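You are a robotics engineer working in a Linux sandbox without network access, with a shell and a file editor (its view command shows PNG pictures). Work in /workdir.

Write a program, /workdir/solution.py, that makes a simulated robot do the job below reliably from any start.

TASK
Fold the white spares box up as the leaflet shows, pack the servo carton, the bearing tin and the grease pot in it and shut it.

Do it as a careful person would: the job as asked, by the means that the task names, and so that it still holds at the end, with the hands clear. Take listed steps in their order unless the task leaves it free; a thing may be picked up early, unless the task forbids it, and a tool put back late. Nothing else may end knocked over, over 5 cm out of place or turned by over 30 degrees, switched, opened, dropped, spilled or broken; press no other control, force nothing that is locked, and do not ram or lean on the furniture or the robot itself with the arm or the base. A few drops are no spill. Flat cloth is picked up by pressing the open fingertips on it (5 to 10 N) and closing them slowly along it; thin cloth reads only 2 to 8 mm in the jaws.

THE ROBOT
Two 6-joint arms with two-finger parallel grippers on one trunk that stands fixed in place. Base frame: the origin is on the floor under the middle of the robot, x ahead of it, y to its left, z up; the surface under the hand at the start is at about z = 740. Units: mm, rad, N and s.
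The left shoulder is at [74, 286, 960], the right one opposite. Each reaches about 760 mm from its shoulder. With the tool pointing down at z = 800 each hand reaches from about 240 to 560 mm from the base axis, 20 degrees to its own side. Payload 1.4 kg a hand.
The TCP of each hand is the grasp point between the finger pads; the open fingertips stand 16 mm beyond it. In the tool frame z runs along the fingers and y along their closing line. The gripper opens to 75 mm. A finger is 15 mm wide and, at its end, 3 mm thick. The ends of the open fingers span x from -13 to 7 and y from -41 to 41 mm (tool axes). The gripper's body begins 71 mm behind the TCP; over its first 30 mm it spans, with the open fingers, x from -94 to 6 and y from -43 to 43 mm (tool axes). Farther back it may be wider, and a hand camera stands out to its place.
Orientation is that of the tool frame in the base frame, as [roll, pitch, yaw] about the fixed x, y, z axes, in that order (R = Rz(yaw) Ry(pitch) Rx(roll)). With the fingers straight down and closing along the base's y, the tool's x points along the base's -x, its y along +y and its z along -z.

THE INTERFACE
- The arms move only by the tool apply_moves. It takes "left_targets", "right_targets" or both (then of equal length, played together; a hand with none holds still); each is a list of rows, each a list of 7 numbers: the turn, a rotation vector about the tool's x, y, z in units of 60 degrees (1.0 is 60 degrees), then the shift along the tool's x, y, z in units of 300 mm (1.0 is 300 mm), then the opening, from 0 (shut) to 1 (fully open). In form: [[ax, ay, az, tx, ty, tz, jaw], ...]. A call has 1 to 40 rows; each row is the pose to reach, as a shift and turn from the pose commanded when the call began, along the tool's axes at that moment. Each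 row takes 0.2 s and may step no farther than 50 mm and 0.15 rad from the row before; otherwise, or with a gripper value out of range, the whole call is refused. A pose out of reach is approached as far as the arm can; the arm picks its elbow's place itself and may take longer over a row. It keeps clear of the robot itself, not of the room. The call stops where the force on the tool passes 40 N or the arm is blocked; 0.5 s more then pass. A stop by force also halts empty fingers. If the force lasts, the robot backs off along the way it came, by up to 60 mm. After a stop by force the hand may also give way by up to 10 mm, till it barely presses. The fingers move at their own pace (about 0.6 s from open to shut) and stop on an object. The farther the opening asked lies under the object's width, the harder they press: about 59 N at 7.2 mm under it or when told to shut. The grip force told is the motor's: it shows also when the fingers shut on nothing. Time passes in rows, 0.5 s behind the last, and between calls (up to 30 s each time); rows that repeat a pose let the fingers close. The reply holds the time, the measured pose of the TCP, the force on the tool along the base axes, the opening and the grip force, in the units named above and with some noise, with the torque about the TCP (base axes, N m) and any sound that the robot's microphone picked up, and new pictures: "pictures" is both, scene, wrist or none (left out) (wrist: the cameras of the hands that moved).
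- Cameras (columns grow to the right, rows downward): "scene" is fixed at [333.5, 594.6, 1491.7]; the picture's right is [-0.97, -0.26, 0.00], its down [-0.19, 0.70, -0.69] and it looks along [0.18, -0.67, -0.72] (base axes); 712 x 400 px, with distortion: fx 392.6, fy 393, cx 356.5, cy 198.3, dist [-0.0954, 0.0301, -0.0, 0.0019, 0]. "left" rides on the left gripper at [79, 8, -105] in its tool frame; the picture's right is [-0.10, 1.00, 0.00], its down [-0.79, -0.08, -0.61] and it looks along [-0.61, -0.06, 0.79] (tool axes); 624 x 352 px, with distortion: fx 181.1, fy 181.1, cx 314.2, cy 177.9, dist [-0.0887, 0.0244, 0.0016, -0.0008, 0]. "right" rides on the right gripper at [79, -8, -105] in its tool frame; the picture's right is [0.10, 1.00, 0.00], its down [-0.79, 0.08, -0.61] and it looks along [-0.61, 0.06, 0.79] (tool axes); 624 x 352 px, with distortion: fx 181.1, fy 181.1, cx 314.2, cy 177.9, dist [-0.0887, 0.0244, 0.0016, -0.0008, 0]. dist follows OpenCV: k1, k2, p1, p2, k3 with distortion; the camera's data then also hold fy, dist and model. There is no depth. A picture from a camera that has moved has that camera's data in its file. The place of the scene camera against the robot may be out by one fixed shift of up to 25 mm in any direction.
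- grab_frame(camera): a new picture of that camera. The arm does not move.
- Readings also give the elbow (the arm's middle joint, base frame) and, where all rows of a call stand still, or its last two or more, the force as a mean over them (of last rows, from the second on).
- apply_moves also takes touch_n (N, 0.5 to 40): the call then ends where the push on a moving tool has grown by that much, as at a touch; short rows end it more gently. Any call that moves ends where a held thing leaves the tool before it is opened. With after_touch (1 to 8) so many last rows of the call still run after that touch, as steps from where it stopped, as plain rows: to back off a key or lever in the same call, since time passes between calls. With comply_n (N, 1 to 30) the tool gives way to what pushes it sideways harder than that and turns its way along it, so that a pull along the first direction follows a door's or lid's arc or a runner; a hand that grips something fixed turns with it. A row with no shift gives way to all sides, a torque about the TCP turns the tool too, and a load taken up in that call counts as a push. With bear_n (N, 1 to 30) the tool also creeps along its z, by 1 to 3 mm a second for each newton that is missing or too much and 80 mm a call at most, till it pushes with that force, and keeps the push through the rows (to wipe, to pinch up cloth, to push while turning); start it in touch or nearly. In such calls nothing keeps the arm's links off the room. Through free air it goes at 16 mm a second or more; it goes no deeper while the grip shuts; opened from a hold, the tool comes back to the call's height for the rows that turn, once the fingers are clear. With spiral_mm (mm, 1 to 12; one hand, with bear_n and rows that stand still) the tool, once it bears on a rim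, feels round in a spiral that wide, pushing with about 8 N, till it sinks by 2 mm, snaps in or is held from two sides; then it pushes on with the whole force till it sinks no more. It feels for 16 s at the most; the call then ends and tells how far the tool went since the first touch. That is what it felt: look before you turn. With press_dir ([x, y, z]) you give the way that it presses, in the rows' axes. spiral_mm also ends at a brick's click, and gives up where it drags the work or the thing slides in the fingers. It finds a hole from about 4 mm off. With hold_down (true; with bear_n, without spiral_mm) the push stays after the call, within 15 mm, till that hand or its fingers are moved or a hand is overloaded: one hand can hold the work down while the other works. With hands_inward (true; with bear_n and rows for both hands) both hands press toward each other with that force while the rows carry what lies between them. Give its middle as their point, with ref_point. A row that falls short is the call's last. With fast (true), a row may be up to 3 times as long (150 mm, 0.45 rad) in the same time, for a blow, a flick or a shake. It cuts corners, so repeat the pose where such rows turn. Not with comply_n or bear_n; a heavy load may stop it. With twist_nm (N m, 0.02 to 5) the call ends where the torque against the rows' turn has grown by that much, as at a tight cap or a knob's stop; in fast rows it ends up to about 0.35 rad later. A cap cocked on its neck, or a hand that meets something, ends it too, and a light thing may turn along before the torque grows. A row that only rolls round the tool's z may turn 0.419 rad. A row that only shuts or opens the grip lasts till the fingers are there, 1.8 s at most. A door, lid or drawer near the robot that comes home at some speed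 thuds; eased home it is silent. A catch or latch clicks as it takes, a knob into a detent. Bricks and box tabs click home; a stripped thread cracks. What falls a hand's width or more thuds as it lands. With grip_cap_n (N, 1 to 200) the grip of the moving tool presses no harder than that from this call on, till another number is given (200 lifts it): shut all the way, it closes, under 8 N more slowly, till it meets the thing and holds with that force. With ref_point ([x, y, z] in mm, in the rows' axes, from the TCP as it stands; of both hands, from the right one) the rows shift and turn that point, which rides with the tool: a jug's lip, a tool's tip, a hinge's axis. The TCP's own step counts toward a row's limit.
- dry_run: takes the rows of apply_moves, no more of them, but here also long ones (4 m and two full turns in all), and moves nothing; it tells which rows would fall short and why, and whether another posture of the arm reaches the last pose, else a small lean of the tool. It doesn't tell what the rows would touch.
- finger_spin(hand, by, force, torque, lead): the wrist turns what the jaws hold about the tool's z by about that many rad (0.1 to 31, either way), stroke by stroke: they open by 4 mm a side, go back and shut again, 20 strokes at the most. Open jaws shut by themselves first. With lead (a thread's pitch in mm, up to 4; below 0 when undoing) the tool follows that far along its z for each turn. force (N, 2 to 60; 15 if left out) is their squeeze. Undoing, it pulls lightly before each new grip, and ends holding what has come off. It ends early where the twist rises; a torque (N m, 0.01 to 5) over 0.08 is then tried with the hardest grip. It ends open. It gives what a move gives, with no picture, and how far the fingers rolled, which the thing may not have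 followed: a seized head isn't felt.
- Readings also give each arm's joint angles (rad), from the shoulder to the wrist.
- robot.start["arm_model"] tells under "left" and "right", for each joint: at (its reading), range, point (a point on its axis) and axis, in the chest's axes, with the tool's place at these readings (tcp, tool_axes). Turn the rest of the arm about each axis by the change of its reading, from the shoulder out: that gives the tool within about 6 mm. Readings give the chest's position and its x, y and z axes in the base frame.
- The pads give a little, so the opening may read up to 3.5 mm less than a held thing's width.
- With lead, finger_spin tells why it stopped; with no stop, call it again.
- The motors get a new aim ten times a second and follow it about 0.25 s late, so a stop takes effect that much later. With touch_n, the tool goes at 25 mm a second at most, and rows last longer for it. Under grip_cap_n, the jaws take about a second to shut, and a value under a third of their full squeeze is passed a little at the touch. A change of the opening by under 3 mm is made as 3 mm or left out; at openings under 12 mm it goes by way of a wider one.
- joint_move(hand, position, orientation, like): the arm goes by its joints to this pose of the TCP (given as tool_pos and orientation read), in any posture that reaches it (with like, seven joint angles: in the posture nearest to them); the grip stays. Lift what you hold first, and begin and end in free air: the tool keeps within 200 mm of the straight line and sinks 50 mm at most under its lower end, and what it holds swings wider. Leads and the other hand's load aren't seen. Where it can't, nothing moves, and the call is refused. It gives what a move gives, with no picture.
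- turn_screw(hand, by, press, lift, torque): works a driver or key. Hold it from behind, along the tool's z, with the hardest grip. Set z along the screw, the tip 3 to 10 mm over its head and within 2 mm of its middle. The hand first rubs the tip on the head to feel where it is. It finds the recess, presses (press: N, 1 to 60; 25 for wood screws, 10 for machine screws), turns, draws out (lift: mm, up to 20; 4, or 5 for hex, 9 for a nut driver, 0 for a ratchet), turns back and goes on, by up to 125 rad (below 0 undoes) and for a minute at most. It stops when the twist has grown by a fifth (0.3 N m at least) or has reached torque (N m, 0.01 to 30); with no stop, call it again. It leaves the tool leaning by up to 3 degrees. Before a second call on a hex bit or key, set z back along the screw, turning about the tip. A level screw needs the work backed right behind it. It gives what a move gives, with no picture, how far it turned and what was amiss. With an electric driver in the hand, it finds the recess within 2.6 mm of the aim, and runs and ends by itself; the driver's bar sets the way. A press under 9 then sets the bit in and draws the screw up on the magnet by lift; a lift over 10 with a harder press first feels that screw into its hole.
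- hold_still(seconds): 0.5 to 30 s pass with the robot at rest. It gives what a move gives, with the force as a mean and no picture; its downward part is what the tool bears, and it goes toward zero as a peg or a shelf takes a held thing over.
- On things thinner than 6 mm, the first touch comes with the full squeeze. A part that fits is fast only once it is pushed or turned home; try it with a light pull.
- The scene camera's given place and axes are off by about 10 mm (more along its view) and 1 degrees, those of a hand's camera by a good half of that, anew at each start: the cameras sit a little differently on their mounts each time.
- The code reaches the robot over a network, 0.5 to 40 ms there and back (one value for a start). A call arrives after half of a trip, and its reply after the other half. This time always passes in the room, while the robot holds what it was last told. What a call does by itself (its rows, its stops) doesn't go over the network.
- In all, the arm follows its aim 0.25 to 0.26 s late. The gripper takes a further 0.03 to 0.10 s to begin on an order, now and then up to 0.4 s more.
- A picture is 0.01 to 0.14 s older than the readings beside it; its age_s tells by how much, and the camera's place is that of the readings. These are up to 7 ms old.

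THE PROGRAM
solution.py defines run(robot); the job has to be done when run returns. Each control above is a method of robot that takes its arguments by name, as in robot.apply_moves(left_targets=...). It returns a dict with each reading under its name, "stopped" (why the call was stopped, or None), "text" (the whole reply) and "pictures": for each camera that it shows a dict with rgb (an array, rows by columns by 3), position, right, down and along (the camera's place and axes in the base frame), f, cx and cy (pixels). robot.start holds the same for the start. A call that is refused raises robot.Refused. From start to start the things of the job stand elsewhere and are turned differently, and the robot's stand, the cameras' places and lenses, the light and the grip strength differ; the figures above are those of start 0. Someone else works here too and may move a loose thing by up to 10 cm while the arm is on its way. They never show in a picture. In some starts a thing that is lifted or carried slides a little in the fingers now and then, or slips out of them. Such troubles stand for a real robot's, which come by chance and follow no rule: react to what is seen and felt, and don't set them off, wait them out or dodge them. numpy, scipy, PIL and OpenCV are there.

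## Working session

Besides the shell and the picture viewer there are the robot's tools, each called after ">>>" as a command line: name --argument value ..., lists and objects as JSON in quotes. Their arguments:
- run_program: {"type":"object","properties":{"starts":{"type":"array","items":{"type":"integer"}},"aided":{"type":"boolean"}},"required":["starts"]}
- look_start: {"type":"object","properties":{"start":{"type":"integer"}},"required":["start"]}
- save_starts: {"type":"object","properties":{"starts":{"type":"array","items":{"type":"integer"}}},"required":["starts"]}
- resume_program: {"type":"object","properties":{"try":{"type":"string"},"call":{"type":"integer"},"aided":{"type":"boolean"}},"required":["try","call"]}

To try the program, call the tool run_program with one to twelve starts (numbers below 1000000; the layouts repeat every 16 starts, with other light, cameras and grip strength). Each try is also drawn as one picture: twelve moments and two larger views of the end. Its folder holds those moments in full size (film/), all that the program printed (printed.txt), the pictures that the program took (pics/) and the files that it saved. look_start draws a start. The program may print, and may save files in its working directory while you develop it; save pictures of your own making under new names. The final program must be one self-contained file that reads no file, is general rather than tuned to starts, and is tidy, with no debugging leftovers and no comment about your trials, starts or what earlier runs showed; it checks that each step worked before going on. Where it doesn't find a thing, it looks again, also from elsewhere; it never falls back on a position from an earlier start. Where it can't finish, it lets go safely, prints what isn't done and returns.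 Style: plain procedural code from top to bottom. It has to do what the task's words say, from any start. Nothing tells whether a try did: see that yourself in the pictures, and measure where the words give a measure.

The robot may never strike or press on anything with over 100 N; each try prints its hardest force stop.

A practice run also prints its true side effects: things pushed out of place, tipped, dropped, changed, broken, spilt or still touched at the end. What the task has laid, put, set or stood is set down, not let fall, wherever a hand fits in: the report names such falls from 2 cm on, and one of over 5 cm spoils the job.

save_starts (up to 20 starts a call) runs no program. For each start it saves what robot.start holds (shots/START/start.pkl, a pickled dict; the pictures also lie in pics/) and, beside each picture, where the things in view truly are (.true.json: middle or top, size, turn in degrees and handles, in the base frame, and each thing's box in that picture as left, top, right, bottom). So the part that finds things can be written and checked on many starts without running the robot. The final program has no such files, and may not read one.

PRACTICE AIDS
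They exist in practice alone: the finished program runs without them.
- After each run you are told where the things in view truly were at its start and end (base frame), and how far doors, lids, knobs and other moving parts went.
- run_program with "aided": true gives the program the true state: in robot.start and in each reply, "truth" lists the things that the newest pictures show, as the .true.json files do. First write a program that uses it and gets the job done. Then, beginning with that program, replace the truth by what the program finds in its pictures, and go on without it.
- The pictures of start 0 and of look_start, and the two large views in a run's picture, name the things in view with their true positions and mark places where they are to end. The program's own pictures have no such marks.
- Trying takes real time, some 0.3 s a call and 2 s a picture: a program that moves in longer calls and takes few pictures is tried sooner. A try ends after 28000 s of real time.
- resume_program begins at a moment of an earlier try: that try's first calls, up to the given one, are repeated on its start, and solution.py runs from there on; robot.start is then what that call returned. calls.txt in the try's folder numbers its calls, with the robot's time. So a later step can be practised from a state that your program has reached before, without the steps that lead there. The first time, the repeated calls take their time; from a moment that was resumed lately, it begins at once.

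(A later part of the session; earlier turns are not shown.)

```bash
cd /workdir; cat src/a_core.py
```

```text
"""Fold the spares box, pack the three parts and shut it.

Lengths are in mm.  The box frame has its origin on the table under the middle
of the floor panel, y toward the lid and z up.  A hand's pose is the middle of
its fingertips and the tool's axes.
"""
import re

import cv2
import numpy as np
from scipy.ndimage import gaussian_filter1d
from scipy.optimize import least_squares
from scipy.spatial.transform import Rotation

HANDS = ("left", "right")
SIDE = {"left": 1, "right": -1}
TABLE = 740.0
CARD = 3.0
TIP = 16.0
JAW = 75.0
DOWN = np.diag([-1.0, 1.0, -1.0])
UP = np.array([0.0, 0.0, 1.0])
JOINTS = [0, 1, 3, 4, 5, 6]
DEADBAND = np.array([5.0, 12.0, 10.0, 7.0, 6.0, 9.0]) / 1000
STIFFNESS = np.array([76.0, 76.0, 76.0, 10.7, 10.7, 10.0]) * 1000
FLEX = 0.07
MOST_LEAD = 88.0
CELL = 4.0
TABLE_XS, TABLE_YS = np.arange(-260, 1000, CELL), np.arange(-700, 900, CELL)

# Per part: length, width, and the heights between which it has its colour.
PARTS = {"grease pot": (39, 39, 14, 20), "bearing tin": (48, 48, 13, 19), "servo carton": (56, 42, 0, 21)}

# What the program knows: the robot, the arms' state and the filter's estimate.
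S = {}


class Trouble(Exception):
    """A step did not work."""


# ---------------------------------------------------------------- geometry

def vec(*values):
    return np.array(values, float)


def rot(turn):
    return cv2.Rodrigues(np.asarray(turn, float))[0]


def rotvec(matrix):
    return Rotation.from_matrix(matrix).as_rotvec()


def about(axis, degrees):
    return rot(np.eye(3)["xyz".index(axis)] * np.radians(degrees))


def way2(degrees):
    return vec(np.cos(np.radians(degrees)), np.sin(np.radians(degrees)))


def wrap(angle):
    return (angle + np.pi) % (2 * np.pi) - np.pi


def unit(v):
    return v / (np.linalg.norm(v, axis=-1, keepdims=True) + 1e-12)


def blank_panels():
    """The die-cut blank: name -> (parent, point on the crease, outward way, outline)."""
    def strip(half0, y0, half1, y1):
        return [(-half0, y0), (half0, y0), (half1, y1), (-half1, y1)]

    panels = {
        "floor": (None, None, None, strip(91.5, -74.1, 91.5, 74.1)),
        "front": ("floor", (0, -74.1), (0, -1), strip(90.7, -74.1, 90.7, -125)),
        "top": ("front", (0, -125), (0, -1), strip(88.4, -125, 88.4, -132)),
        "inner": ("top", (0, -132), (0, -1), strip(88.2, -132, 85.3, -180.5)),
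        "back": ("floor", (0, 74.1), (0, 1), strip(90.5, 74.1, 90.5, 125.1)),
        "lid": ("back", (0, 125.1), (0, 1), strip(87.2, 125.1, 87.2, 262.6)),
        "flap": ("lid", (0, 262.6), (0, 1), strip(81.3, 262.6, 70, 306)),
    }
    for s, tag in ((-1, "-"), (1, "+")):
        wall = [(91.5, -70.7), (142, -70.7), (142, 70.7), (91.5, 70.7)]
        ear = [(93.6, 70.7), (140, 70.7), (140, 111.5), (131, 129.7), (93.6, 129.7)]
        wing = [(87.2, 131), (100, 136.5), (113.5, 152), (128.5, 179.5), (128.5, 240), (87.2, 257)]
        tab = [(32, -180.5), (67, -180.5), (66, -184), (33, -184)]
        panels["side" + tag] = ("floor", (91.5 * s, 0), (s, 0), [(x * s, y) for x, y in wall])
        for e, end in ((-1, "front"), (1, "back")):
            panels[end + " ear" + tag] = ("side" + tag, (117 * s, 70.7 * e), (0, e),
                                          [(x * s, y * e) for x, y in ear])
        panels["wing" + tag] = ("lid", (87.2 * s, 194), (s, 0), [(x * s, y) for x, y in wing])
        panels["tab" + tag] = ("inner", None, None, [(x * s, y) for x, y in tab])
    for name, (parent, point, way, outline) in panels.items():
        outline = np.array(outline, float)
        if cv2.contourArea(outline.astype(np.float32), oriented=True) < 0:
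            outline = outline[::-1]
        panels[name] = (parent, point, way, outline)
    return panels


PANELS = blank_panels()
CREASES = [name for name in PANELS if PANELS[name][1] is not None]

# Places in the filter's state.  An arm has joint offsets, joint sag, its camera's mount and a fresh error per picture.
ARM = {"left": 0, "right": 18}
SCENE, BOX, FOLD = 36, 42, 48
SHAKE = {"left": FOLD + len(CREASES), "right": FOLD + len(CREASES) + 6}
STATES = SHAKE["right"] + 6
PLACE = [BOX, BOX + 1, BOX + 5]


def box_frame(x=None):
    x = S["x"] if x is None else x
    return x[BOX:BOX + 3] + UP * TABLE, rot([x[BOX + 3], x[BOX + 4], 0]) @ rot(UP * x[BOX + 5])


def fold(name):
    return float(np.degrees(S["x"][FOLD + CREASES.index(name)]))


def panel_frames(x):
    """Per panel (origin, axes) that take the flat blank's coordinates to the base frame."""
    origin, axes = box_frame(x)
    frames = {"floor": (origin + axes[:, 2] * CARD / 2, axes)}
    for name, (parent, point, way, _) in PANELS.items():
        if parent is not None:
            origin, axes = frames[parent]
            if point is not None:
                turn = rot(np.cross(vec(*way, 0), UP) * x[FOLD + CREASES.index(name)])
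                pivot = vec(*point, 0)
                origin, axes = origin + axes @ (pivot - turn @ pivot), axes @ turn
            frames[name] = (origin, axes)
    return frames


# -------------------------------------------------------------- kinematics

def forward(hand, q):
    """Fingertip place, tool axes, and each joint's axis and point."""
    model = S["model"][hand]
    turn, shift, axes, points = np.eye(3), np.zeros(3), [], []
    for axis, point, angle in zip(model["axes"], model["points"], q - model["at"]):
        axes.append(turn @ axis)
        points.append(turn @ point + shift)
        step = rot(axis * angle)
        shift = shift + turn @ (point - step @ point)
        turn = turn @ step
    return turn @ model["tip"] + shift, turn @ model["tool"], np.array(axes), np.array(points)


def inverse(hand, tip, tool, q):
    """Joint angles for a pose, and by how much (mm) they miss it within the joints' range."""
    low, high = S["model"][hand]["range"].T
    for _ in range(40):
        now, axes_now, axes, points = forward(hand, q)
        error = np.r_[tip - now, 150 * rotvec(tool @ axes_now.T)]
        if np.abs(error).max() < 0.02:
            break
        jac = np.vstack([np.cross(axes, now - points).T, 150 * axes.T])
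        step = np.linalg.solve(jac.T @ jac + 10 * np.eye(6), jac.T @ error)
        q = np.clip(q + step * min(1.0, 0.3 / np.abs(step).max()), low, high)
    return q, float(np.linalg.norm(error))


def sag_levers(hand, q):
    """How the hand's weight loads each joint, in dm about its usual lever."""
    tip, tool, axes, points = forward(hand, q)
    levers = np.cross(axes, tip + tool @ vec(-40, 0, -110) - points)[:, 2]
    return (levers - vec(0, -400, -280, 0, 0, 0)) / 100


def true_joints(hand, q, x=None):
    x = S["x"] if x is None else x
    k = ARM[hand]
    return q + x[k:k + 6] + x[k + 6:k + 12] * sag_levers(hand, q)


def motor_joints(hand, tip, tool, q):
    """The readings at which the hand truly has this pose, and how far (mm) it falls short."""
    miss = 0.0
    for _ in range(2):
        off_tip, off_tool = forward(hand, true_joints(hand, q))[:2]
        read_tip, read_tool = forward(hand, q)[:2]
        q, miss = inverse(hand, tip + read_tip - off_tip, read_tool @ off_tool.T @ tool, q)
    off = true_joints(hand, q) - q
    for _ in range(2):
        now, axes_now, axes, points = forward(hand, q + off)
        jac = np.vstack([np.cross(axes, now - points).T, 150 * axes.T])
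        error = np.r_[tip - now, 150 * rotvec(tool @ axes_now.T)]
        if miss < 1:
            q = q + np.linalg.solve(jac.T @ jac + 10 * np.eye(6), jac.T @ error)
    return q, miss


def read_pose(hand, reply):
    tool = Rotation.from_euler("xyz", reply[hand + "_orientation"]).as_matrix()
    return np.array(reply[hand + "_tool_pos"]) + tool[:, 2] * TIP, tool


def read_joints(hand, reply=None):
    reply = reply or S["reply"]
    rough = np.array(reply[hand + "_joint angles"])[JOINTS]
    fine, miss = inverse(hand, *read_pose(hand, reply), rough)
    return fine if miss < 1 and np.abs(fine - rough).max() < 0.02 else rough


def wrench(load):
    """A force, or a force and a moment (N mm), as six numbers."""
    return np.r_[load, np.zeros(6 - len(load))]


def wind_up(hand, q, load):
    """How far the motors' aims must lie ahead for the fingertips to exert a load."""
    tip, _, axes, points = forward(hand, q)
    return np.hstack([np.cross(axes, tip - points), axes]) @ wrench(load) / STIFFNESS


def hand_pose(hand):
    """Where the hand truly is."""
    q = read_joints(hand)
    return forward(hand, true_joints(hand, q) - FLEX * wind_up(hand, q, S["push"][hand]))[:2]


def aimed_pose(hand):
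    """Where the hand was last sent."""
    return (*forward(hand, true_joints(hand, S["aim"][hand]))[:2], S["jaw"][hand], wrench(S["push"][hand]))


def begin(robot):
    start = robot.start
    S.update(robot=robot, reply=start, model={}, aim={}, sent={}, jaw={}, drift={}, push={}, mount={}, white={},
             parts={}, clicks=0, presses=0)
    for hand in HANDS:
        model, chest = start["arm_model"][hand], np.array(start["chest position"])
        tool = Rotation.from_matrix(np.array(model["tool_axes"]).T).as_matrix()
        S["model"][hand] = {
            "at": np.array(model["at"])[JOINTS], "axes": unit(np.array(model["axis"])[JOINTS]),
            "points": np.array(model["point"])[JOINTS] + chest, "tool": tool,
            "tip": np.array(model["tcp"]) + chest + tool[:, 2] * TIP,
            "range": np.array(model["range"])[JOINTS] + vec(0.09, -0.09)}
        S["aim"][hand] = read_joints(hand)
        S["sent"][hand] = read_pose(hand, start)
        S["jaw"][hand] = start[hand + "_opening"]
        S["drift"][hand] = np.zeros(6)
        S["push"][hand] = np.zeros(3)
    arm = [0.03, 0.04, 0.04, 0.06, 0.04, 0.03, 1e-5, 0.006, 0.006, 0.01, 0.01, 0.005, 6, 4, 7, 0.01, 0.01, 0.01]
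    spread = arm + arm + [20] * 3 + [0.02] * 3 + [40, 40, 0.2, 0.001, 0.001, 3] + [0.004] * len(CREASES) + [1] * 12
    S["x"], S["cov"] = np.zeros(STATES), np.diag(np.square(spread))


# ------------------------------------------------------------------ motion
# A pose is (fingertips' middle, tool axes, jaw opening, force that the tips exert).

def tool_axes(heading, lean=(0, 0)):
    """Fingers down, the hand's bulk toward heading (degrees), the tips swung toward lean (degrees)."""
    return rot(np.cross(-UP, np.radians(vec(*lean, 0)))) @ about("z", heading) @ DOWN


def home_joints(hand, tip):
    """A posture from which the usual solution for a pose is found."""
    out = tip - S["model"][hand]["points"][0]
    return vec(np.arctan2(out[1], out[0]) * S["model"][hand]["axes"][0][2], 0.8, 1.3, 0.9, 1.57, 0)


def reachable(hand, pose):
    """The pose, leaned outward as little as the arm needs to get there."""
    tip, tool = pose[:2]
    out = unit((tip - S["model"][hand]["points"][0]) * vec(1, 1, 0))
    for lean in range(0, 66, 2):
        leaned = rot(np.cross(-UP, out) * np.radians(lean)) @ tool
        q, miss = motor_joints(hand, tip, leaned, home_joints(hand, tip))
        if miss < 1 and q[3] < S["model"][hand]["range"][3, 1] - 0.04:
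            return (tip, leaned, *pose[2:])
    raise Trouble("the %s hand does not reach %s" % (hand, np.round(tip)))


def joints_for(hand, pose, q):
    q, miss = motor_joints(hand, pose[0], pose[1], q)
    if miss > 3:
        raise Trouble("the %s hand does not reach %s" % (hand, np.round(pose[0])))
    return q


def row(sent, pose, jaw):
    (tip0, tool0), (tip, tool) = sent, pose
    shift = tool0.T @ (tip - tool[:, 2] * TIP - tip0 + tool0[:, 2] * TIP) / 300
    turn = rotvec(tool0.T @ tool) / (np.pi / 3)
    return [float(v) for v in (*turn, *shift, np.clip(jaw / JAW, 0, 1))]


def resync(hand):
    """After a move fell short: make the commanded pose a known one again."""
    tip, tool = read_pose(hand, S["reply"])
    try:
        S["reply"] = S["robot"].joint_move(
            hand=hand, position=[float(v) for v in tip - tool[:, 2] * TIP],
            orientation=[float(v) for v in Rotation.from_matrix(tool).as_euler("xyz")])
    except S["robot"].Refused:
        pass
    S["sent"][hand], S["aim"][hand] = (tip, tool), read_joints(hand)
    S["drift"][hand], S["push"][hand] = np.zeros(6), np.zeros(3)


def play(tracks, slips=3, **options):
    """Run rows of (joints, jaw, force), leading the soft and sticky joints by what they need."""
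    steps = {}
    for hand, track in tracks.items():
        before, drift, steps[hand] = S["aim"][hand], S["drift"][hand], []
        for q, jaw, force in track:
            drift = np.clip(drift + (q - before) / (0.25 * DEADBAND), -1, 1)
            lead = drift * DEADBAND + (1 + FLEX) * wind_up(hand, q, force)
            steps[hand].append((forward(hand, q + lead)[:2], jaw, q, drift, force))
            before = q
    for first in range(0, max(map(len, steps.values())), 40):
        batch = {hand: steps[hand][first:first + 40] for hand in steps}
        rows = {hand + "_targets": [row(S["sent"][hand], pose, jaw) for pose, jaw, *_ in batch[hand]]
                for hand in steps}
        reply = S["reply"] = S["robot"].apply_moves(**rows, **options)
        for hand in steps:
            S["sent"][hand], S["jaw"][hand], S["aim"][hand], S["drift"][hand], S["push"][hand] = batch[hand][-1]
        S["clicks"] += str(reply.get("heard")).count("click")
        note("move", reply)  #D
        short = [str(value) for key, value in reply.items() if "out of reach" in key]
        if reply["stopped"] or short:
            held = {hand: (S["aim"][hand], S["jaw"][hand], S["push"][hand]) for hand in HANDS}
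            for hand in HANDS if reply["stopped"] else steps:
                resync(hand)
            slipped = re.search(r"row (\d+).*left the tool", reply["stopped"] or "")
            if not slipped or not slips:
                raise Trouble("a move ended early: %s" % (reply["stopped"] or short[0]))
            return play(resumed(tracks, first + int(slipped[1]) - 1, held), slips - 1)


def resumed(tracks, index, held):
    """Tracks that go on from a row after a stop has made both arms go slack."""
    count = max(map(len, tracks.values()))
    index, rest = min(index, count - 1), {}
    for hand in HANDS:
        track = tracks.get(hand, [held[hand]] * count)[index:]
        (q, jaw, force), start = track[0], S["aim"][hand]
        rest[hand] = [(start + f * (q - start), jaw, f * force) for f in np.linspace(0, 1, 9)[1:-1]] + track
    return rest


def move(paths, step=30.0, rest=0, **options):
    """Take each hand in straight lines through its poses, at most step mm to a row."""
    now = {hand: aimed_pose(hand) for hand in paths}
    tracks = {hand: [(S["aim"][hand],)] for hand in paths}
    for i in range(max(map(len, paths.values()))):
        goal = {hand: path[min(i, len(path) - 1)] for hand, path in paths.items()}
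        goal = {hand: (*reachable(hand, pose)[:3], wrench(pose[3])) for hand, pose in goal.items()}
        turns = {hand: rotvec(now[hand][1].T @ goal[hand][1]) for hand in paths}
        count = 1
        for hand in paths:
            shift, turn = np.linalg.norm(goal[hand][0] - now[hand][0]), np.linalg.norm(turns[hand])
            change = goal[hand][3] - now[hand][3]
            push = np.linalg.norm(change[:3]) + np.linalg.norm(change[3:]) / 200
            count = max(count, shift / step, shift / 40 + turn / 1.5 + push / 3.5, turn / 0.11 + push / 3.5,
                        turn * 60 / step)
        count = int(np.ceil(count - 1e-6))
        for hand in paths:
            for f in np.arange(1, count + 1) / count:
                tip, jaw, force = (now[hand][k] + f * (goal[hand][k] - now[hand][k]) for k in (0, 2, 3))
                q = joints_for(hand, (tip, now[hand][1] @ rot(f * turns[hand])), tracks[hand][-1][0])
                lead = np.linalg.norm(forward(hand, q + wind_up(hand, q, force))[0] - forward(hand, q)[0])
                tracks[hand].append((q, jaw, force * MOST_LEAD / max(lead, MOST_LEAD)))
        now = goal
    play({hand: track[1:] + track[-1:] * rest for hand, track in tracks.items()}, **options)


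def travel(paths):
    """Take each hand through its poses in free air, by its joints."""
    tracks = {}
    for hand, path in paths.items():
        q, jaw, tracks[hand] = S["aim"][hand], S["jaw"][hand], []
        for pose in path:
            goal = joints_for(hand, reachable(hand, pose), home_joints(hand, pose[0]))
            shares = np.linspace(0, 1, 41)
            way = [forward(hand, q + f * (goal - q))[:2] for f in shares]
            rows = np.cumsum([0] + [max(np.linalg.norm(b[0] - a[0]) / 38, np.linalg.norm(rotvec(a[1].T @ b[1])) / 0.115)
                                    + 1e-6 for a, b in zip(way, way[1:])])
            for f in np.interp(np.linspace(0, rows[-1], int(np.ceil(rows[-1])) + 1)[1:], rows, shares):
                tracks[hand].append((q + f * (goal - q), jaw + f * (pose[2] - jaw), np.zeros(3)))
            q, jaw = goal, pose[2]
    count = max(map(len, tracks.values()))
    play({hand: track + track[-1:] * (count - len(track)) for hand, track in tracks.items()})
```

```bash
cd /workdir; cat src/b_vision.py
```

```text
# ------------------------------------------------------------------ cameras

def camera_pose(shot, x):
    """Place and axes (columns: right, down, along) of a picture's camera, with its errors applied."""
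    camera = shot["camera"]
    if camera == "scene":
        place = shot["position"] + x[SCENE:SCENE + 3]
        axes = rot(x[SCENE + 3:SCENE + 6]) @ np.array([shot["right"], shot["down"], shot["along"]]).T
        return place, axes
    k, j = ARM[camera] + 12, SHAKE[camera]
    tip, tool = forward(camera, true_joints(camera, shot["joints"][camera], x))[:2]
    tip, tool = tip + x[j:j + 3], rot(x[j + 3:j + 6]) @ tool
    place, axes = S["mount"][camera]
    return tip + tool @ (place + x[k:k + 3]), tool @ rot(x[k + 3:k + 6]) @ axes


def project(shot, pose, points):
    local = (points - pose[0]) @ pose[1]
    depth = np.maximum(local[..., 2], 1.0)
    u, v = local[..., 0] / depth, local[..., 1] / depth
    k1, k2, p1, p2, k3 = shot.get("dist", np.zeros(5))
    r = np.minimum(u * u + v * v, 9.0)
    gain = 1 + r * (k1 + r * (k2 + r * k3))
    return np.stack([shot["f"] * (u * gain + 2 * p1 * u * v + p2 * (r + 2 * u * u)) + shot["cx"],
                     shot.get("fy", shot["f"]) * (v * gain + p1 * (r + 2 * v * v) + 2 * p2 * u * v) + shot["cy"]], -1)


def in_front(pose, points):
    return unit(points - pose[0]) @ pose[1][:, 2] > 0.42


def sample(image, pixels, border=cv2.BORDER_REPLICATE):
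    pixels = pixels.astype(np.float32)
    return cv2.remap(image, pixels[..., 0], pixels[..., 1], cv2.INTER_LINEAR, borderMode=border)


def corners(xs, ys, zs):
    return np.array([(x, y, z) for x in xs for y in ys for z in zs], float)


def arm_parts(hand, q, jaw):
    """Convex pieces of an arm, each as its corners."""
    tip, tool, _, joints = forward(hand, true_joints(hand, q))
    parts = [corners((-94, 8), (-52, 52), (-78, -120)), corners((-76, -12), (-32, 32), (-120, -215)),
             corners((-20, 105), (-22, 22), (-125, -165))]
    for side in (-1, 1):
        parts.append(np.vstack([corners((back, 7), side * (jaw / 2 + vec(0, thick)), (-height,))
                                for height, back, thick in ((0, -5, 2), (10, -13, 3), (75, -94, 24), (87, -94, 24))]))
    cube = corners(*[(-42, 42)] * 3)
    links = [np.vstack([joints[i] + cube, joints[i + 1] + cube]) for i in (1, 2, 3)]
    return [tip + part @ tool.T for part in parts] + links


def robot_mask(shot):
    """Nonzero where a picture shows the arms."""
    mask, pose = np.zeros(shot["rgb"].shape[:2], np.uint8), camera_pose(shot, S["x"])
    for hand in HANDS:
        for part in arm_parts(hand, shot["joints"][hand], shot["jaws"][hand]):
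            cloud = np.vstack([(f * part[:, None] + (1 - f) * part).reshape(-1, 3) for f in (0.25, 0.5)])
            cloud = cloud[in_front(pose, cloud) & (np.linalg.norm(cloud - pose[0], axis=1) > 62)]
            if len(cloud) > 2:
                cv2.fillConvexPoly(mask, cv2.convexHull(project(shot, pose, cloud).astype(np.int32)), 1)
    return cv2.dilate(mask, np.ones((7, 7)))


def develop(shot):
    shot["smooth"] = cv2.GaussianBlur(shot["rgb"].astype(np.float32), (0, 0), 0.7)
    shot["level"] = np.log(shot["smooth"] @ vec(0, 0.35, 0.65).astype(np.float32) + 15)
    shot["robot"] = robot_mask(shot)
    return shot


def snap(camera):
    reply = S["robot"].grab_frame(camera=camera)
    readings = reply if "left_tool_pos" in reply else S["reply"]
    shot = dict(reply["pictures"][camera], camera=camera, joints={hand: read_joints(hand, readings) for hand in HANDS},
                jaws={hand: readings[hand + "_opening"] for hand in HANDS})
    if camera != "scene" and camera not in S["mount"]:
        tip, tool = read_pose(camera, readings)
        axes = Rotation.from_matrix(np.array([shot["right"], shot["down"], shot["along"]]).T).as_matrix()
        S["mount"][camera] = (tool.T @ (shot["position"] - tip), tool.T @ axes)
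    note("snap", reply, shot)  #D
    return develop(shot)


# ------------------------------------------------- following the card's edges

def edge_points(spacing=5.0):
    """Points along every panel's edges: panel, place, way along the edge, and the crease it lies on (or -1)."""
    found = []
    for index, (name, (parent, _, _, outline)) in enumerate(PANELS.items()):
        joined = {other: other for other in PANELS if PANELS[other][0] == name} | ({parent: name} if parent else {})
        for a, b in zip(outline, np.roll(outline, -1, 0)):
            length = np.linalg.norm(b - a)
            count = int((length - 4) / spacing)
            for i in range(count):
                place = a + (b - a) * (2 + (i + 0.5) / count * (length - 4)) / length
                on = [crease for other, crease in joined.items()
                      if cv2.pointPolygonTest(PANELS[other][3].astype(np.float32), tuple(place), True) > -0.5]
                if not on or on[0] in CREASES:
                    found.append((index, vec(*place, 0), vec(*(b - a) / length, 0), CREASES.index(on[0]) if on else -1))
    return [np.array(column) for column in zip(*found)]


def panel_borders():
    """Per panel, lines (a, b, c) with a x + b y + c > 0 inside it."""
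    borders = np.tile(vec(0, 0, 1), (len(PANELS), 6, 1))
    for lines, (_, _, _, outline) in zip(borders, PANELS.values()):
        inward = unit(np.roll(outline, -1, 0) - outline)[:, ::-1] * vec(-1, 1)
        lines[:len(outline)] = np.c_[inward, -(inward * outline).sum(1)]
    return borders


def lineage(name):
    """The creases that carry a panel."""
    return [] if name == "floor" else [name] * (name in CREASES) + lineage(PANELS[name][0])


EDGE_PANEL, EDGE_PLACE, EDGE_WAY, EDGE_CREASE = edge_points()
BORDERS = panel_borders()
CARRIES = np.array([[crease in lineage(name) for name in PANELS] for crease in CREASES])


def card_gap(origins, axes, eye, points):
    """Along each ray from the eye through a point: how far beyond the point the first card lies."""
    start, rays = np.einsum("pi,pij->pj", eye - origins, axes)[:, None], (points - eye) @ axes
    share = -start[..., 2] / np.where(np.abs(rays[..., 2]) < 1e-9, 1e-9, rays[..., 2])
    hits = start + share[..., None] * rays + UP
    inside = (hits @ BORDERS.transpose(0, 2, 1) > -0.5).all(2) & (share > 0)
    return (np.where(inside, share, 9).min(0) - 1) * np.linalg.norm(points - eye, axis=1)


def outline(shot, x, panels=True, pose=None):
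    """The card's edges as a camera should see them (of all panels, or of those that are marked)."""
    frames, pose = panel_frames(x), pose or camera_pose(shot, x)
    origins, axes = (np.array(column) for column in zip(*frames.values()))
    cut = EDGE_CREASE < 0
    chosen = np.flatnonzero((cut | (np.abs(x[FOLD + EDGE_CREASE]) > 0.6)) & (np.ones(len(PANELS), bool) & panels)[EDGE_PANEL])
    panel, cut, turn = EDGE_PANEL[chosen], cut[chosen], axes[EDGE_PANEL[chosen]]
    height = np.einsum("ni,ni->n", pose[0] - origins[panel], turn[..., 2])
    points = origins[panel] + np.einsum("nij,nj->ni", turn, EDGE_PLACE[chosen] + np.outer(np.sign(height), UP * CARD / 2))
    ways = np.einsum("nij,nj->ni", turn, EDGE_WAY[chosen])
    outs = np.cross(ways, turn[..., 2])
    pixels = project(shot, pose, points)
    slope = np.stack([project(shot, pose, points + 0.1 * d) - pixels for d in np.eye(3)], -1) / 0.1
    along = np.einsum("nij,nj->ni", slope, ways)
    normals = unit(along[:, ::-1] * vec(1, -1))
    normals *= np.where(np.einsum("ni,nij,nj->n", normals, slope, outs) < 0, -1, 1)[:, None]
    gains = np.einsum("ni,nij->nj", normals, slope)
    rows, columns = shot["level"].shape
    keep = in_front(pose, points) & (pixels > 3).all(1) & (pixels < vec(columns - 4, rows - 4)).all(1)
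    keep &= sample(shot["robot"], pixels[None])[0] == 0
    keep &= card_gap(origins, axes, pose[0], points) > -3
    rim = np.einsum("ni,ni->n", unit(pose[0] - points), outs) > 0.25
    flat = (turn[:, 2, 2] > 0.7) & (height > 0) & (card_gap(origins, axes, pose[0], points + 4 * outs) > 500)
    view = {"panels": panel, "points": points, "pixels": pixels, "normals": normals, "gains": gains,
            "falls": cut & (rim | flat), "weights": np.minimum(1.0, np.linalg.norm(along, axis=1) * 1.25) * np.where(cut, 1, 0.3)}
    return {key: value[keep] for key, value in view.items()} | {"frames": frames, "pose": pose}


def edge_jacobian(shot, x, view):
    """How far each edge point moves across its edge (px) for a change of each state."""
    points, gains, camera = view["points"], view["gains"], shot["camera"]
    jac = np.zeros((len(points), STATES))

    def turning(pivot):
        return np.cross(points - pivot, gains)

    jac[:, BOX:BOX + 3], jac[:, BOX + 3:BOX + 6] = gains, turning(box_frame(x)[0])
    for i, name in enumerate(CREASES):
        parent, point, way, _ = PANELS[name]
        origin, axes = view["frames"][parent]
        hinge = axes @ vec(way[1], -way[0], 0)
        jac[:, FOLD + i] = turning(origin + axes @ vec(*point, 0)) @ hinge * CARRIES[i, view["panels"]]
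    eye = view["pose"][0]
    if camera == "scene":
        jac[:, SCENE:SCENE + 3], jac[:, SCENE + 3:SCENE + 6] = -gains, -turning(eye)
    else:
        k, j, q = ARM[camera], SHAKE[camera], shot["joints"][camera]
        tip, tool, axes, pivots = forward(camera, true_joints(camera, q, x))
        jac[:, k:k + 6] = -np.stack([turning(pivot) @ axis for axis, pivot in zip(axes, pivots)], 1)
        jac[:, k + 6:k + 12] = jac[:, k:k + 6] * sag_levers(camera, q)
        jac[:, k + 12:k + 15], jac[:, k + 15:k + 18] = -gains @ tool, -turning(eye) @ tool
        jac[:, j:j + 3], jac[:, j + 3:j + 6] = -gains, -turning(tip)
    return jac


def edge_peaks(shot, view, reach):
    """Per edge point, at half-pixel steps across it: the fall in brightness, and how sure an edge lies there."""
    if not len(view["points"]):
        return np.zeros((2, 0, 4 * reach + 1))
    normals = view["normals"][:, None]
    line = view["pixels"][:, None] + np.arange(-reach - 1, reach + 1.1, 0.5)[:, None] * normals
    levels = np.array([sample(shot["level"], line + aside * normals[..., ::-1] * vec(1, -1)) for aside in (-2, 0, 2)])
    falls = levels[..., :-4] - levels[..., 4:]
    fall = falls.mean(0)
    fall = np.where(view["falls"][:, None], fall, np.abs(fall))
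    peaks = (fall >= np.roll(fall, 1, 1)) & (fall > np.roll(fall, -1, 1))
    return fall, peaks * np.clip((fall - falls.std(0) - 0.03) / 0.12, 0, 1)


def evidence(shot, view, reach, blur):
    """Per edge point and offset: positive near a lone edge, negative where there is none."""
    margin = int(4 * blur)
    peaks = edge_peaks(shot, view, reach + margin)[1]
    near = np.minimum(gaussian_filter1d(peaks, 2 * blur, 1) * 5 * blur, 1)
    around = np.minimum(gaussian_filter1d(near, 6 * blur, 1), 1)
    return ((near - 0.6 * around - 0.12) * view["weights"][:, None])[:, 2 * margin:-2 * margin]


def search(shots, x, cov, panels):
    """Sample the loose states for the place at which most edges of these panels match."""
    free = PLACE + [FOLD + i for i in range(len(CREASES)) if cov[FOLD + i, FOLD + i] > 0.03 ** 2 and panels[CARRIES[i]].any()]
    spread = np.minimum(np.sqrt(np.diag(cov))[free], [20, 20] + [0.14] * (len(free) - 2))
    x, chance, centre, width = x.copy(), np.random.default_rng(1), x[free], 1.3 * spread
    for blur in (3.5, 2.5, 1.8, 1.2):
        views = [outline(shot, x, panels) for shot in shots]
        table = np.vstack([evidence(shot, view, 40, blur) for shot, view in zip(shots, views)]).astype(np.float32)
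        jac = np.vstack([edge_jacobian(shot, x, view)[:, free] for shot, view in zip(shots, views)]).astype(np.float32)
        tries = chance.normal(size=(2500, len(free))) * width
        for _ in range(2):
            steps = np.clip(80.5 + 2 * tries.astype(np.float32) @ jac.T, 0, 160).astype(np.int32)
            scores = table[np.arange(len(table)), steps].sum(1) - (((x[free] + tries - centre) / spread) ** 2).sum(1)
            elite = tries[np.argsort(-scores)[:40]]
            width = 0.5 * elite.std(0) + 0.04 * spread
            tries = np.vstack([elite, np.repeat(elite, 20, 0) + chance.normal(size=(800, len(free))) * width])
        x[free] += elite[0]
        width = np.maximum(2 * width, 0.25 * spread)
    return x


def scan(shots, x, name, spread):
    """Swing one panel through its likely angles and keep the one at which its edges match best."""
    i = CREASES.index(name)
    poses, masked = [camera_pose(shot, x) for shot in shots], []
    for shot, pose in zip(shots, poses):
        taken, others = np.zeros_like(shot["robot"]), outline(shot, x, ~CARRIES[i], pose)
        for pixel in others["pixels"][edge_peaks(shot, others, 2)[1].max(1, initial=0) > 0.4]:
            cv2.circle(taken, np.round(pixel).astype(int), 2, 1, -1)
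        masked.append(dict(shot, robot=shot["robot"] | taken))
    centre, x, scores = S["x"][FOLD + i], x.copy(), []
    angles = np.arange(max(centre - 3 * spread, 0), min(centre + 3 * spread, 2.3), 0.035)
    for x[FOLD + i] in angles:
        scores.append(sum(evidence(shot, outline(shot, x, CARRIES[i], pose), 0, 1.3).sum() for shot, pose in zip(masked, poses)))
    scores = np.array(scores) - 0.5 * ((angles - centre) / spread) ** 2
    x[FOLD + i] = angles[np.argmax(scores)]
    return x


def refine(shots, x, prior, cov, limits):
    """The filter's update, begun at a state near the truth: (state, covariance, matched points, points)."""
    known = np.linalg.inv(cov)
    for limit in limits:
        views = [outline(shot, x) for shot in shots]
        jac = np.vstack([edge_jacobian(shot, x, view) for shot, view in zip(shots, views)])
        fall, peaks = (np.vstack(part) for part in zip(*[edge_peaks(shot, view, limit + 1) for shot, view in zip(shots, views)]))
        reach = np.clip(2 + 2.5 * np.sqrt(np.einsum("ni,ij,nj->n", jac, cov, jac)), 2.5, limit)
        offsets, rows = np.arange(-limit - 1, limit + 1.1, 0.5), np.arange(len(jac))
        score = peaks * (1 + np.clip(fall, 0, 1)) * (1 - 0.4 * (offsets / reach[:, None]) ** 2) * (np.abs(offsets) <= reach[:, None])
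        best = np.argmax(score[:, 1:-1], 1) + 1
        before, peak, after = (fall[rows, best + i] for i in (-1, 0, 1))
        offsets = offsets[best] + np.clip(0.25 * (before - after) / np.minimum(before - 2 * peak + after, -1e-6), -0.25, 0.25)
        sure = peaks[rows, best] * (score[rows, best] > 0.2) * np.concatenate([view["weights"] for view in views])
        change = np.zeros(STATES)
        for _ in range(5):
            weights = sure / (1 + ((offsets - jac @ change) / (0.35 * reach)) ** 2) ** 2 / (0.5 + 0.1 * reach) ** 2
            after = np.linalg.inv(known + jac.T @ (weights[:, None] * jac))
            change = after @ (jac.T @ (weights * offsets) + known @ (prior - x))
        x = x + change
    good = (sure > 0) & (np.abs(offsets - jac @ change) < 1.0)
    return x, (after + after.T) / 2, int(good.sum()), len(good)


def belief():
    """The filter's estimate, with new errors for the next pictures."""
    x, cov, first = S["x"].copy(), S["cov"].copy(), SHAKE["left"]
    x[first:], cov[first:], cov[:, first:] = 0, 0, 0
    cov[first:, first:] = np.diag(np.square([0.8, 0.8, 0.8, 0.004, 0.004, 0.004] * 2))
    return x, cov


def fit(shots, place=None):
    """Find the box and its loose folds in pictures: (state, covariance, matched points, points)."""
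    prior, cov = belief()
    x, spreads = prior.copy(), np.sqrt(np.diag(cov))[FOLD:FOLD + len(CREASES)]
    if place is not None:
        x[PLACE] = place
    loose = np.flatnonzero(spreads > np.radians(9))
    x = search(shots, x, cov, ~CARRIES[loose].any(0))
    for i in loose:
        x = scan(shots, x, CREASES[i], spreads[i])
        if CARRIES[i][CARRIES[loose[loose != i]].any(0)].any():
            x = search(shots, x, cov, CARRIES[i] | ~CARRIES[loose].any(0))
    prior[FOLD + loose] = x[FOLD + loose]
    return refine(shots, x, prior, cov, (5, 4, 3, 3))


def loosen(index, spread, value=None):
    """Tell the filter that a state may have changed (and what it is likely to be now)."""
    S["cov"][index, index] += spread ** 2
    if value is not None:
        S["x"][index] = value


def loosen_box(shift, degrees):
    for index, spread in zip(PLACE, (shift, shift, np.radians(degrees))):
        loosen(index, spread)


def expect(name, degrees, spread):
    loosen(FOLD + CREASES.index(name), np.radians(spread), np.radians(degrees))


# ------------------------------------------------- finding things on the table

def top_view(shot, xs, ys):
    """The picture as seen from above, black where the arms hide the table; rows run along x, columns along y."""
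    grid = np.stack([*np.meshgrid(xs, ys, indexing="ij"), np.full((len(xs), len(ys)), TABLE + CARD)], -1)
    pose = camera_pose(shot, S["x"])
    pixels = np.where(in_front(pose, grid)[..., None], project(shot, pose, grid), -9)
    return sample(shot["smooth"] * (shot["robot"] == 0)[..., None], pixels, cv2.BORDER_CONSTANT)


def whiteness(shot):
    """Per cell of the table: 1 for white card, -1 for the brown top, 0 for what is dark or hidden."""
    view = top_view(shot, TABLE_XS, TABLE_YS)
    warm, bright = (view[..., 0] - view[..., 2]) / (view[..., 0] + view[..., 2] + 1), view[..., 0] > 55
    middle = bright & (np.abs(TABLE_XS - 450) < 200)[:, None] & (np.abs(TABLE_YS - 50) < 400)
    if middle.sum() < 500:
        raise Trouble("the table is not in view")
    split = np.percentile(warm[middle], (4, 85)).mean()
    return (np.clip((split - warm) / 0.05, -1, 1) * bright).astype(np.float32)


def footprint(place, eye=None):
    """The cells round the box's middle that it covers, seen from above or from an eye."""
    x, shape = S["x"].copy(), np.zeros((181, 181), np.uint8)
    x[PLACE] = place
    for name, (origin, axes) in panel_frames(x).items():
        points = origin + PANELS[name][3] @ axes[:, :2].T
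        if eye is not None:
            points = eye + (points - eye) * (eye[2] - TABLE - CARD) / np.maximum(eye[2] - points[:, 2:], 40)
        cv2.fillPoly(shape, [np.round(((points[:, :2] - place[:2])[:, ::-1] / CELL + 90) * 16).astype(np.int32)], 1, shift=4)
    return cv2.morphologyEx(shape, cv2.MORPH_CLOSE, np.ones((3, 3)))


def find_box(shot, turns):
    """Search the whole table for the box, turned by one of these angles (degrees): its likeliest place."""
    card, eye, best = whiteness(shot), camera_pose(shot, S["x"])[0], (-1.0, None)
    for turn in turns:
        place = S["x"][PLACE] + vec(0, 0, np.radians(turn))
        shape = footprint(place, eye)
        rim = shape - cv2.erode(shape, np.ones((11, 11)))
        ring = cv2.dilate(shape, np.ones((11, 11))) - shape
        pattern = (0.3 * shape / shape.sum() + 0.25 * rim / rim.sum() - 0.45 * ring / ring.sum()).astype(np.float32)
        _, score, _, (j, i) = cv2.minMaxLoc(cv2.matchTemplate(card, pattern, cv2.TM_CCORR))
        if score > best[0]:
            best = (score, vec(TABLE_XS[i + 90], TABLE_YS[j + 90], place[2]))
    return best[1]


def free_depth(shot):
    """How far from the robot the leaflet's foot stands: the nearest large white thing beyond the box."""
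    card = (whiteness(shot) > 0.3).astype(np.uint8)
    i, j = np.searchsorted(TABLE_XS, S["x"][BOX]), np.searchsorted(TABLE_YS, S["x"][BOX + 1])
    card[i - 90:i + 91, j - 90:j + 91] &= 1 - cv2.dilate(footprint(S["x"][PLACE]), np.ones((7, 7)))
    card[(TABLE_XS < S["x"][BOX] + 100)[:, None] | (np.abs(TABLE_YS - 100) > 250)] = 0
    stats = cv2.connectedComponentsWithStats(card)[2][1:]
    return TABLE_XS[stats[stats[:, cv2.CC_STAT_AREA] > 400, cv2.CC_STAT_TOP].min(initial=len(TABLE_XS) - 1)]


def learn_white(shot):
    """Take a camera's colour cast from the flat blank."""
    origin, axes = box_frame()
    points = origin + corners(range(-70, 71, 20), range(-160, 250, 20), (CARD,)) @ axes.T
    pixels = project(shot, camera_pose(shot, S["x"]), points)[None]
    colours = sample(shot["smooth"], pixels)[sample(1 - shot["robot"], pixels, cv2.BORDER_CONSTANT) > 0]
    S["white"][shot["camera"]] = np.median(colours, 0) / 200


def part_colour(shot, name):
    """Where a picture has the colour of a part."""
    red, green, blue = np.moveaxis(np.log(shot["smooth"] / S["white"][shot["camera"]] + 12), -1, 0)
    if name == "bearing tin":
        return (red - green > 0.55) & (red - green > 2 * (green - blue))
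    if name == "grease pot":
        return (green - blue > 0.6) & (green - blue > 2.5 * (red - green))
    return (blue - red > 0.17) & (blue - green > 0.04)


def part_corners(name, place):
    length, width, low, high = PARTS[name]
    if length > width:
        shape = corners((-length / 2, length / 2), (-width / 2, width / 2), (low, high))
    else:
        shape = np.array([(*way2(angle) * width / 2, z) for angle in range(0, 360, 15) for z in (low, high)])
    return shape @ rot(UP * place[2]).T + vec(*place[:2], TABLE)


def find_part(shot, name):
    """Fit a part's outline to the patches of its colour: (x, y, yaw) and the misfit in mm, or None."""
    pose, best = camera_pose(shot, S["x"]), None
    colour = (part_colour(shot, name) & (shot["robot"] == 0)).astype(np.uint8)
    _, labels, stats, middles = cv2.connectedComponentsWithStats(cv2.morphologyEx(colour, cv2.MORPH_CLOSE, np.ones((9, 9))))
    ways = np.array([way2(angle) for angle in range(0, 360, 12)])
    grid = corners(np.arange(150, 720, 8), np.arange(-480, 480, 8), (TABLE + 15,))
    grid = grid[in_front(pose, grid)]
    spots, hidden = project(shot, pose, grid), cv2.dilate(np.pad(shot["robot"][1:-1, 1:-1], 1, constant_values=1), np.ones((5, 5)))
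    for label in 1 + np.argsort(-stats[1:, cv2.CC_STAT_AREA])[:4]:
        pixels = np.argwhere((labels == label) & (colour > 0))[:, ::-1]
        near = np.linalg.norm(spots - middles[label], axis=1)
        if len(pixels) < 30 or near.min() > 10:
            continue
        tips = pixels[np.argmax(pixels @ ways.T, 0)]
        clear, guess = hidden[tips[:, 1], tips[:, 0]] == 0, grid[np.argmin(near)]
        if clear.sum() < 18:
            continue
        scale = np.linalg.norm(guess - pose[0]) / shot["f"]

        def misfit(place):
            return ((project(shot, pose, part_corners(name, place)) @ ways.T).max(0) - (tips * ways).sum(1) - 0.5)[clear] * scale

        for yaw in np.arange(4 if PARTS[name][0] > PARTS[name][1] else 1) * np.pi / 4:
            found = least_squares(misfit, vec(*guess[:2], yaw), loss="soft_l1", x_scale=(1, 1, 0.03), max_nfev=25)
            error = np.abs(found.fun).mean()
            if error < 5.5 and (best is None or error < best[1]):
                best = (found.x, error)
    return best


def find_fingertips(shot):
    """Pixels of the two open fingertips in a hand camera's picture, or None."""
    place, axes = S["mount"][shot["camera"]]
    red, tips = shot["smooth"][..., 0], []
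    for side in (-1, 1):
        u, v = np.round(project(shot, (place, axes), vec(4.5, side * 38.5, 0))).astype(int)
        patch = cv2.resize(red[v - 22:v + 38, u - 24:u + 24], None, fx=4, fy=4, interpolation=cv2.INTER_LINEAR)
        dark, light = np.percentile(patch[-40:], 12), np.percentile(patch[:80], 30)
        if light < 1.6 * dark:
            return None
        _, labels, stats, _ = cv2.connectedComponentsWithStats((patch < (dark + light) / 2).astype(np.uint8))
        if len(stats) < 2:
            return None
        rows, columns = np.nonzero(labels == 1 + np.argmax(stats[1:, cv2.CC_STAT_AREA]))
        end = columns[rows < rows.min() + 8]
        if rows.min() < 8 or np.ptp(end) > 36:
            return None
        tips.append(((end.mean() + 0.5) / 4 - 0.5 + u - 24, rows.min() / 4 - 0.5 + v - 22))
    return np.array(tips)


def fit_mount(shot, tips):
    """Correct a hand camera's mount so that the open fingertips are where it sees them."""
    hand = shot["camera"]
    k, (place, axes) = ARM[hand] + 12, S["mount"][hand]
    ends = np.array([vec(4.5, side * (shot["jaws"][hand] / 2 + 1.2), 0) for side in (-1, 1)])

    def seen(x):
        return project(shot, (place + x[k:k + 3], rot(x[k + 3:k + 6]) @ axes), ends).ravel()

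    prior, x, cov = S["x"], S["x"].copy(), S["cov"]
    for _ in range(3):
        jac = np.zeros((4, STATES))
        for i in range(k, k + 6):
            jac[:, i] = (seen(x + 1e-4 * np.eye(STATES)[i]) - seen(x)) / 1e-4
        gain = cov @ jac.T @ np.linalg.inv(jac @ cov @ jac.T + np.diag([0.3, 0.6, 0.3, 0.6]) ** 2)
        x = prior + gain @ (tips.ravel() - seen(x) + jac @ (x - prior))
    S["x"], S["cov"] = x, cov - gain @ jac @ cov
```

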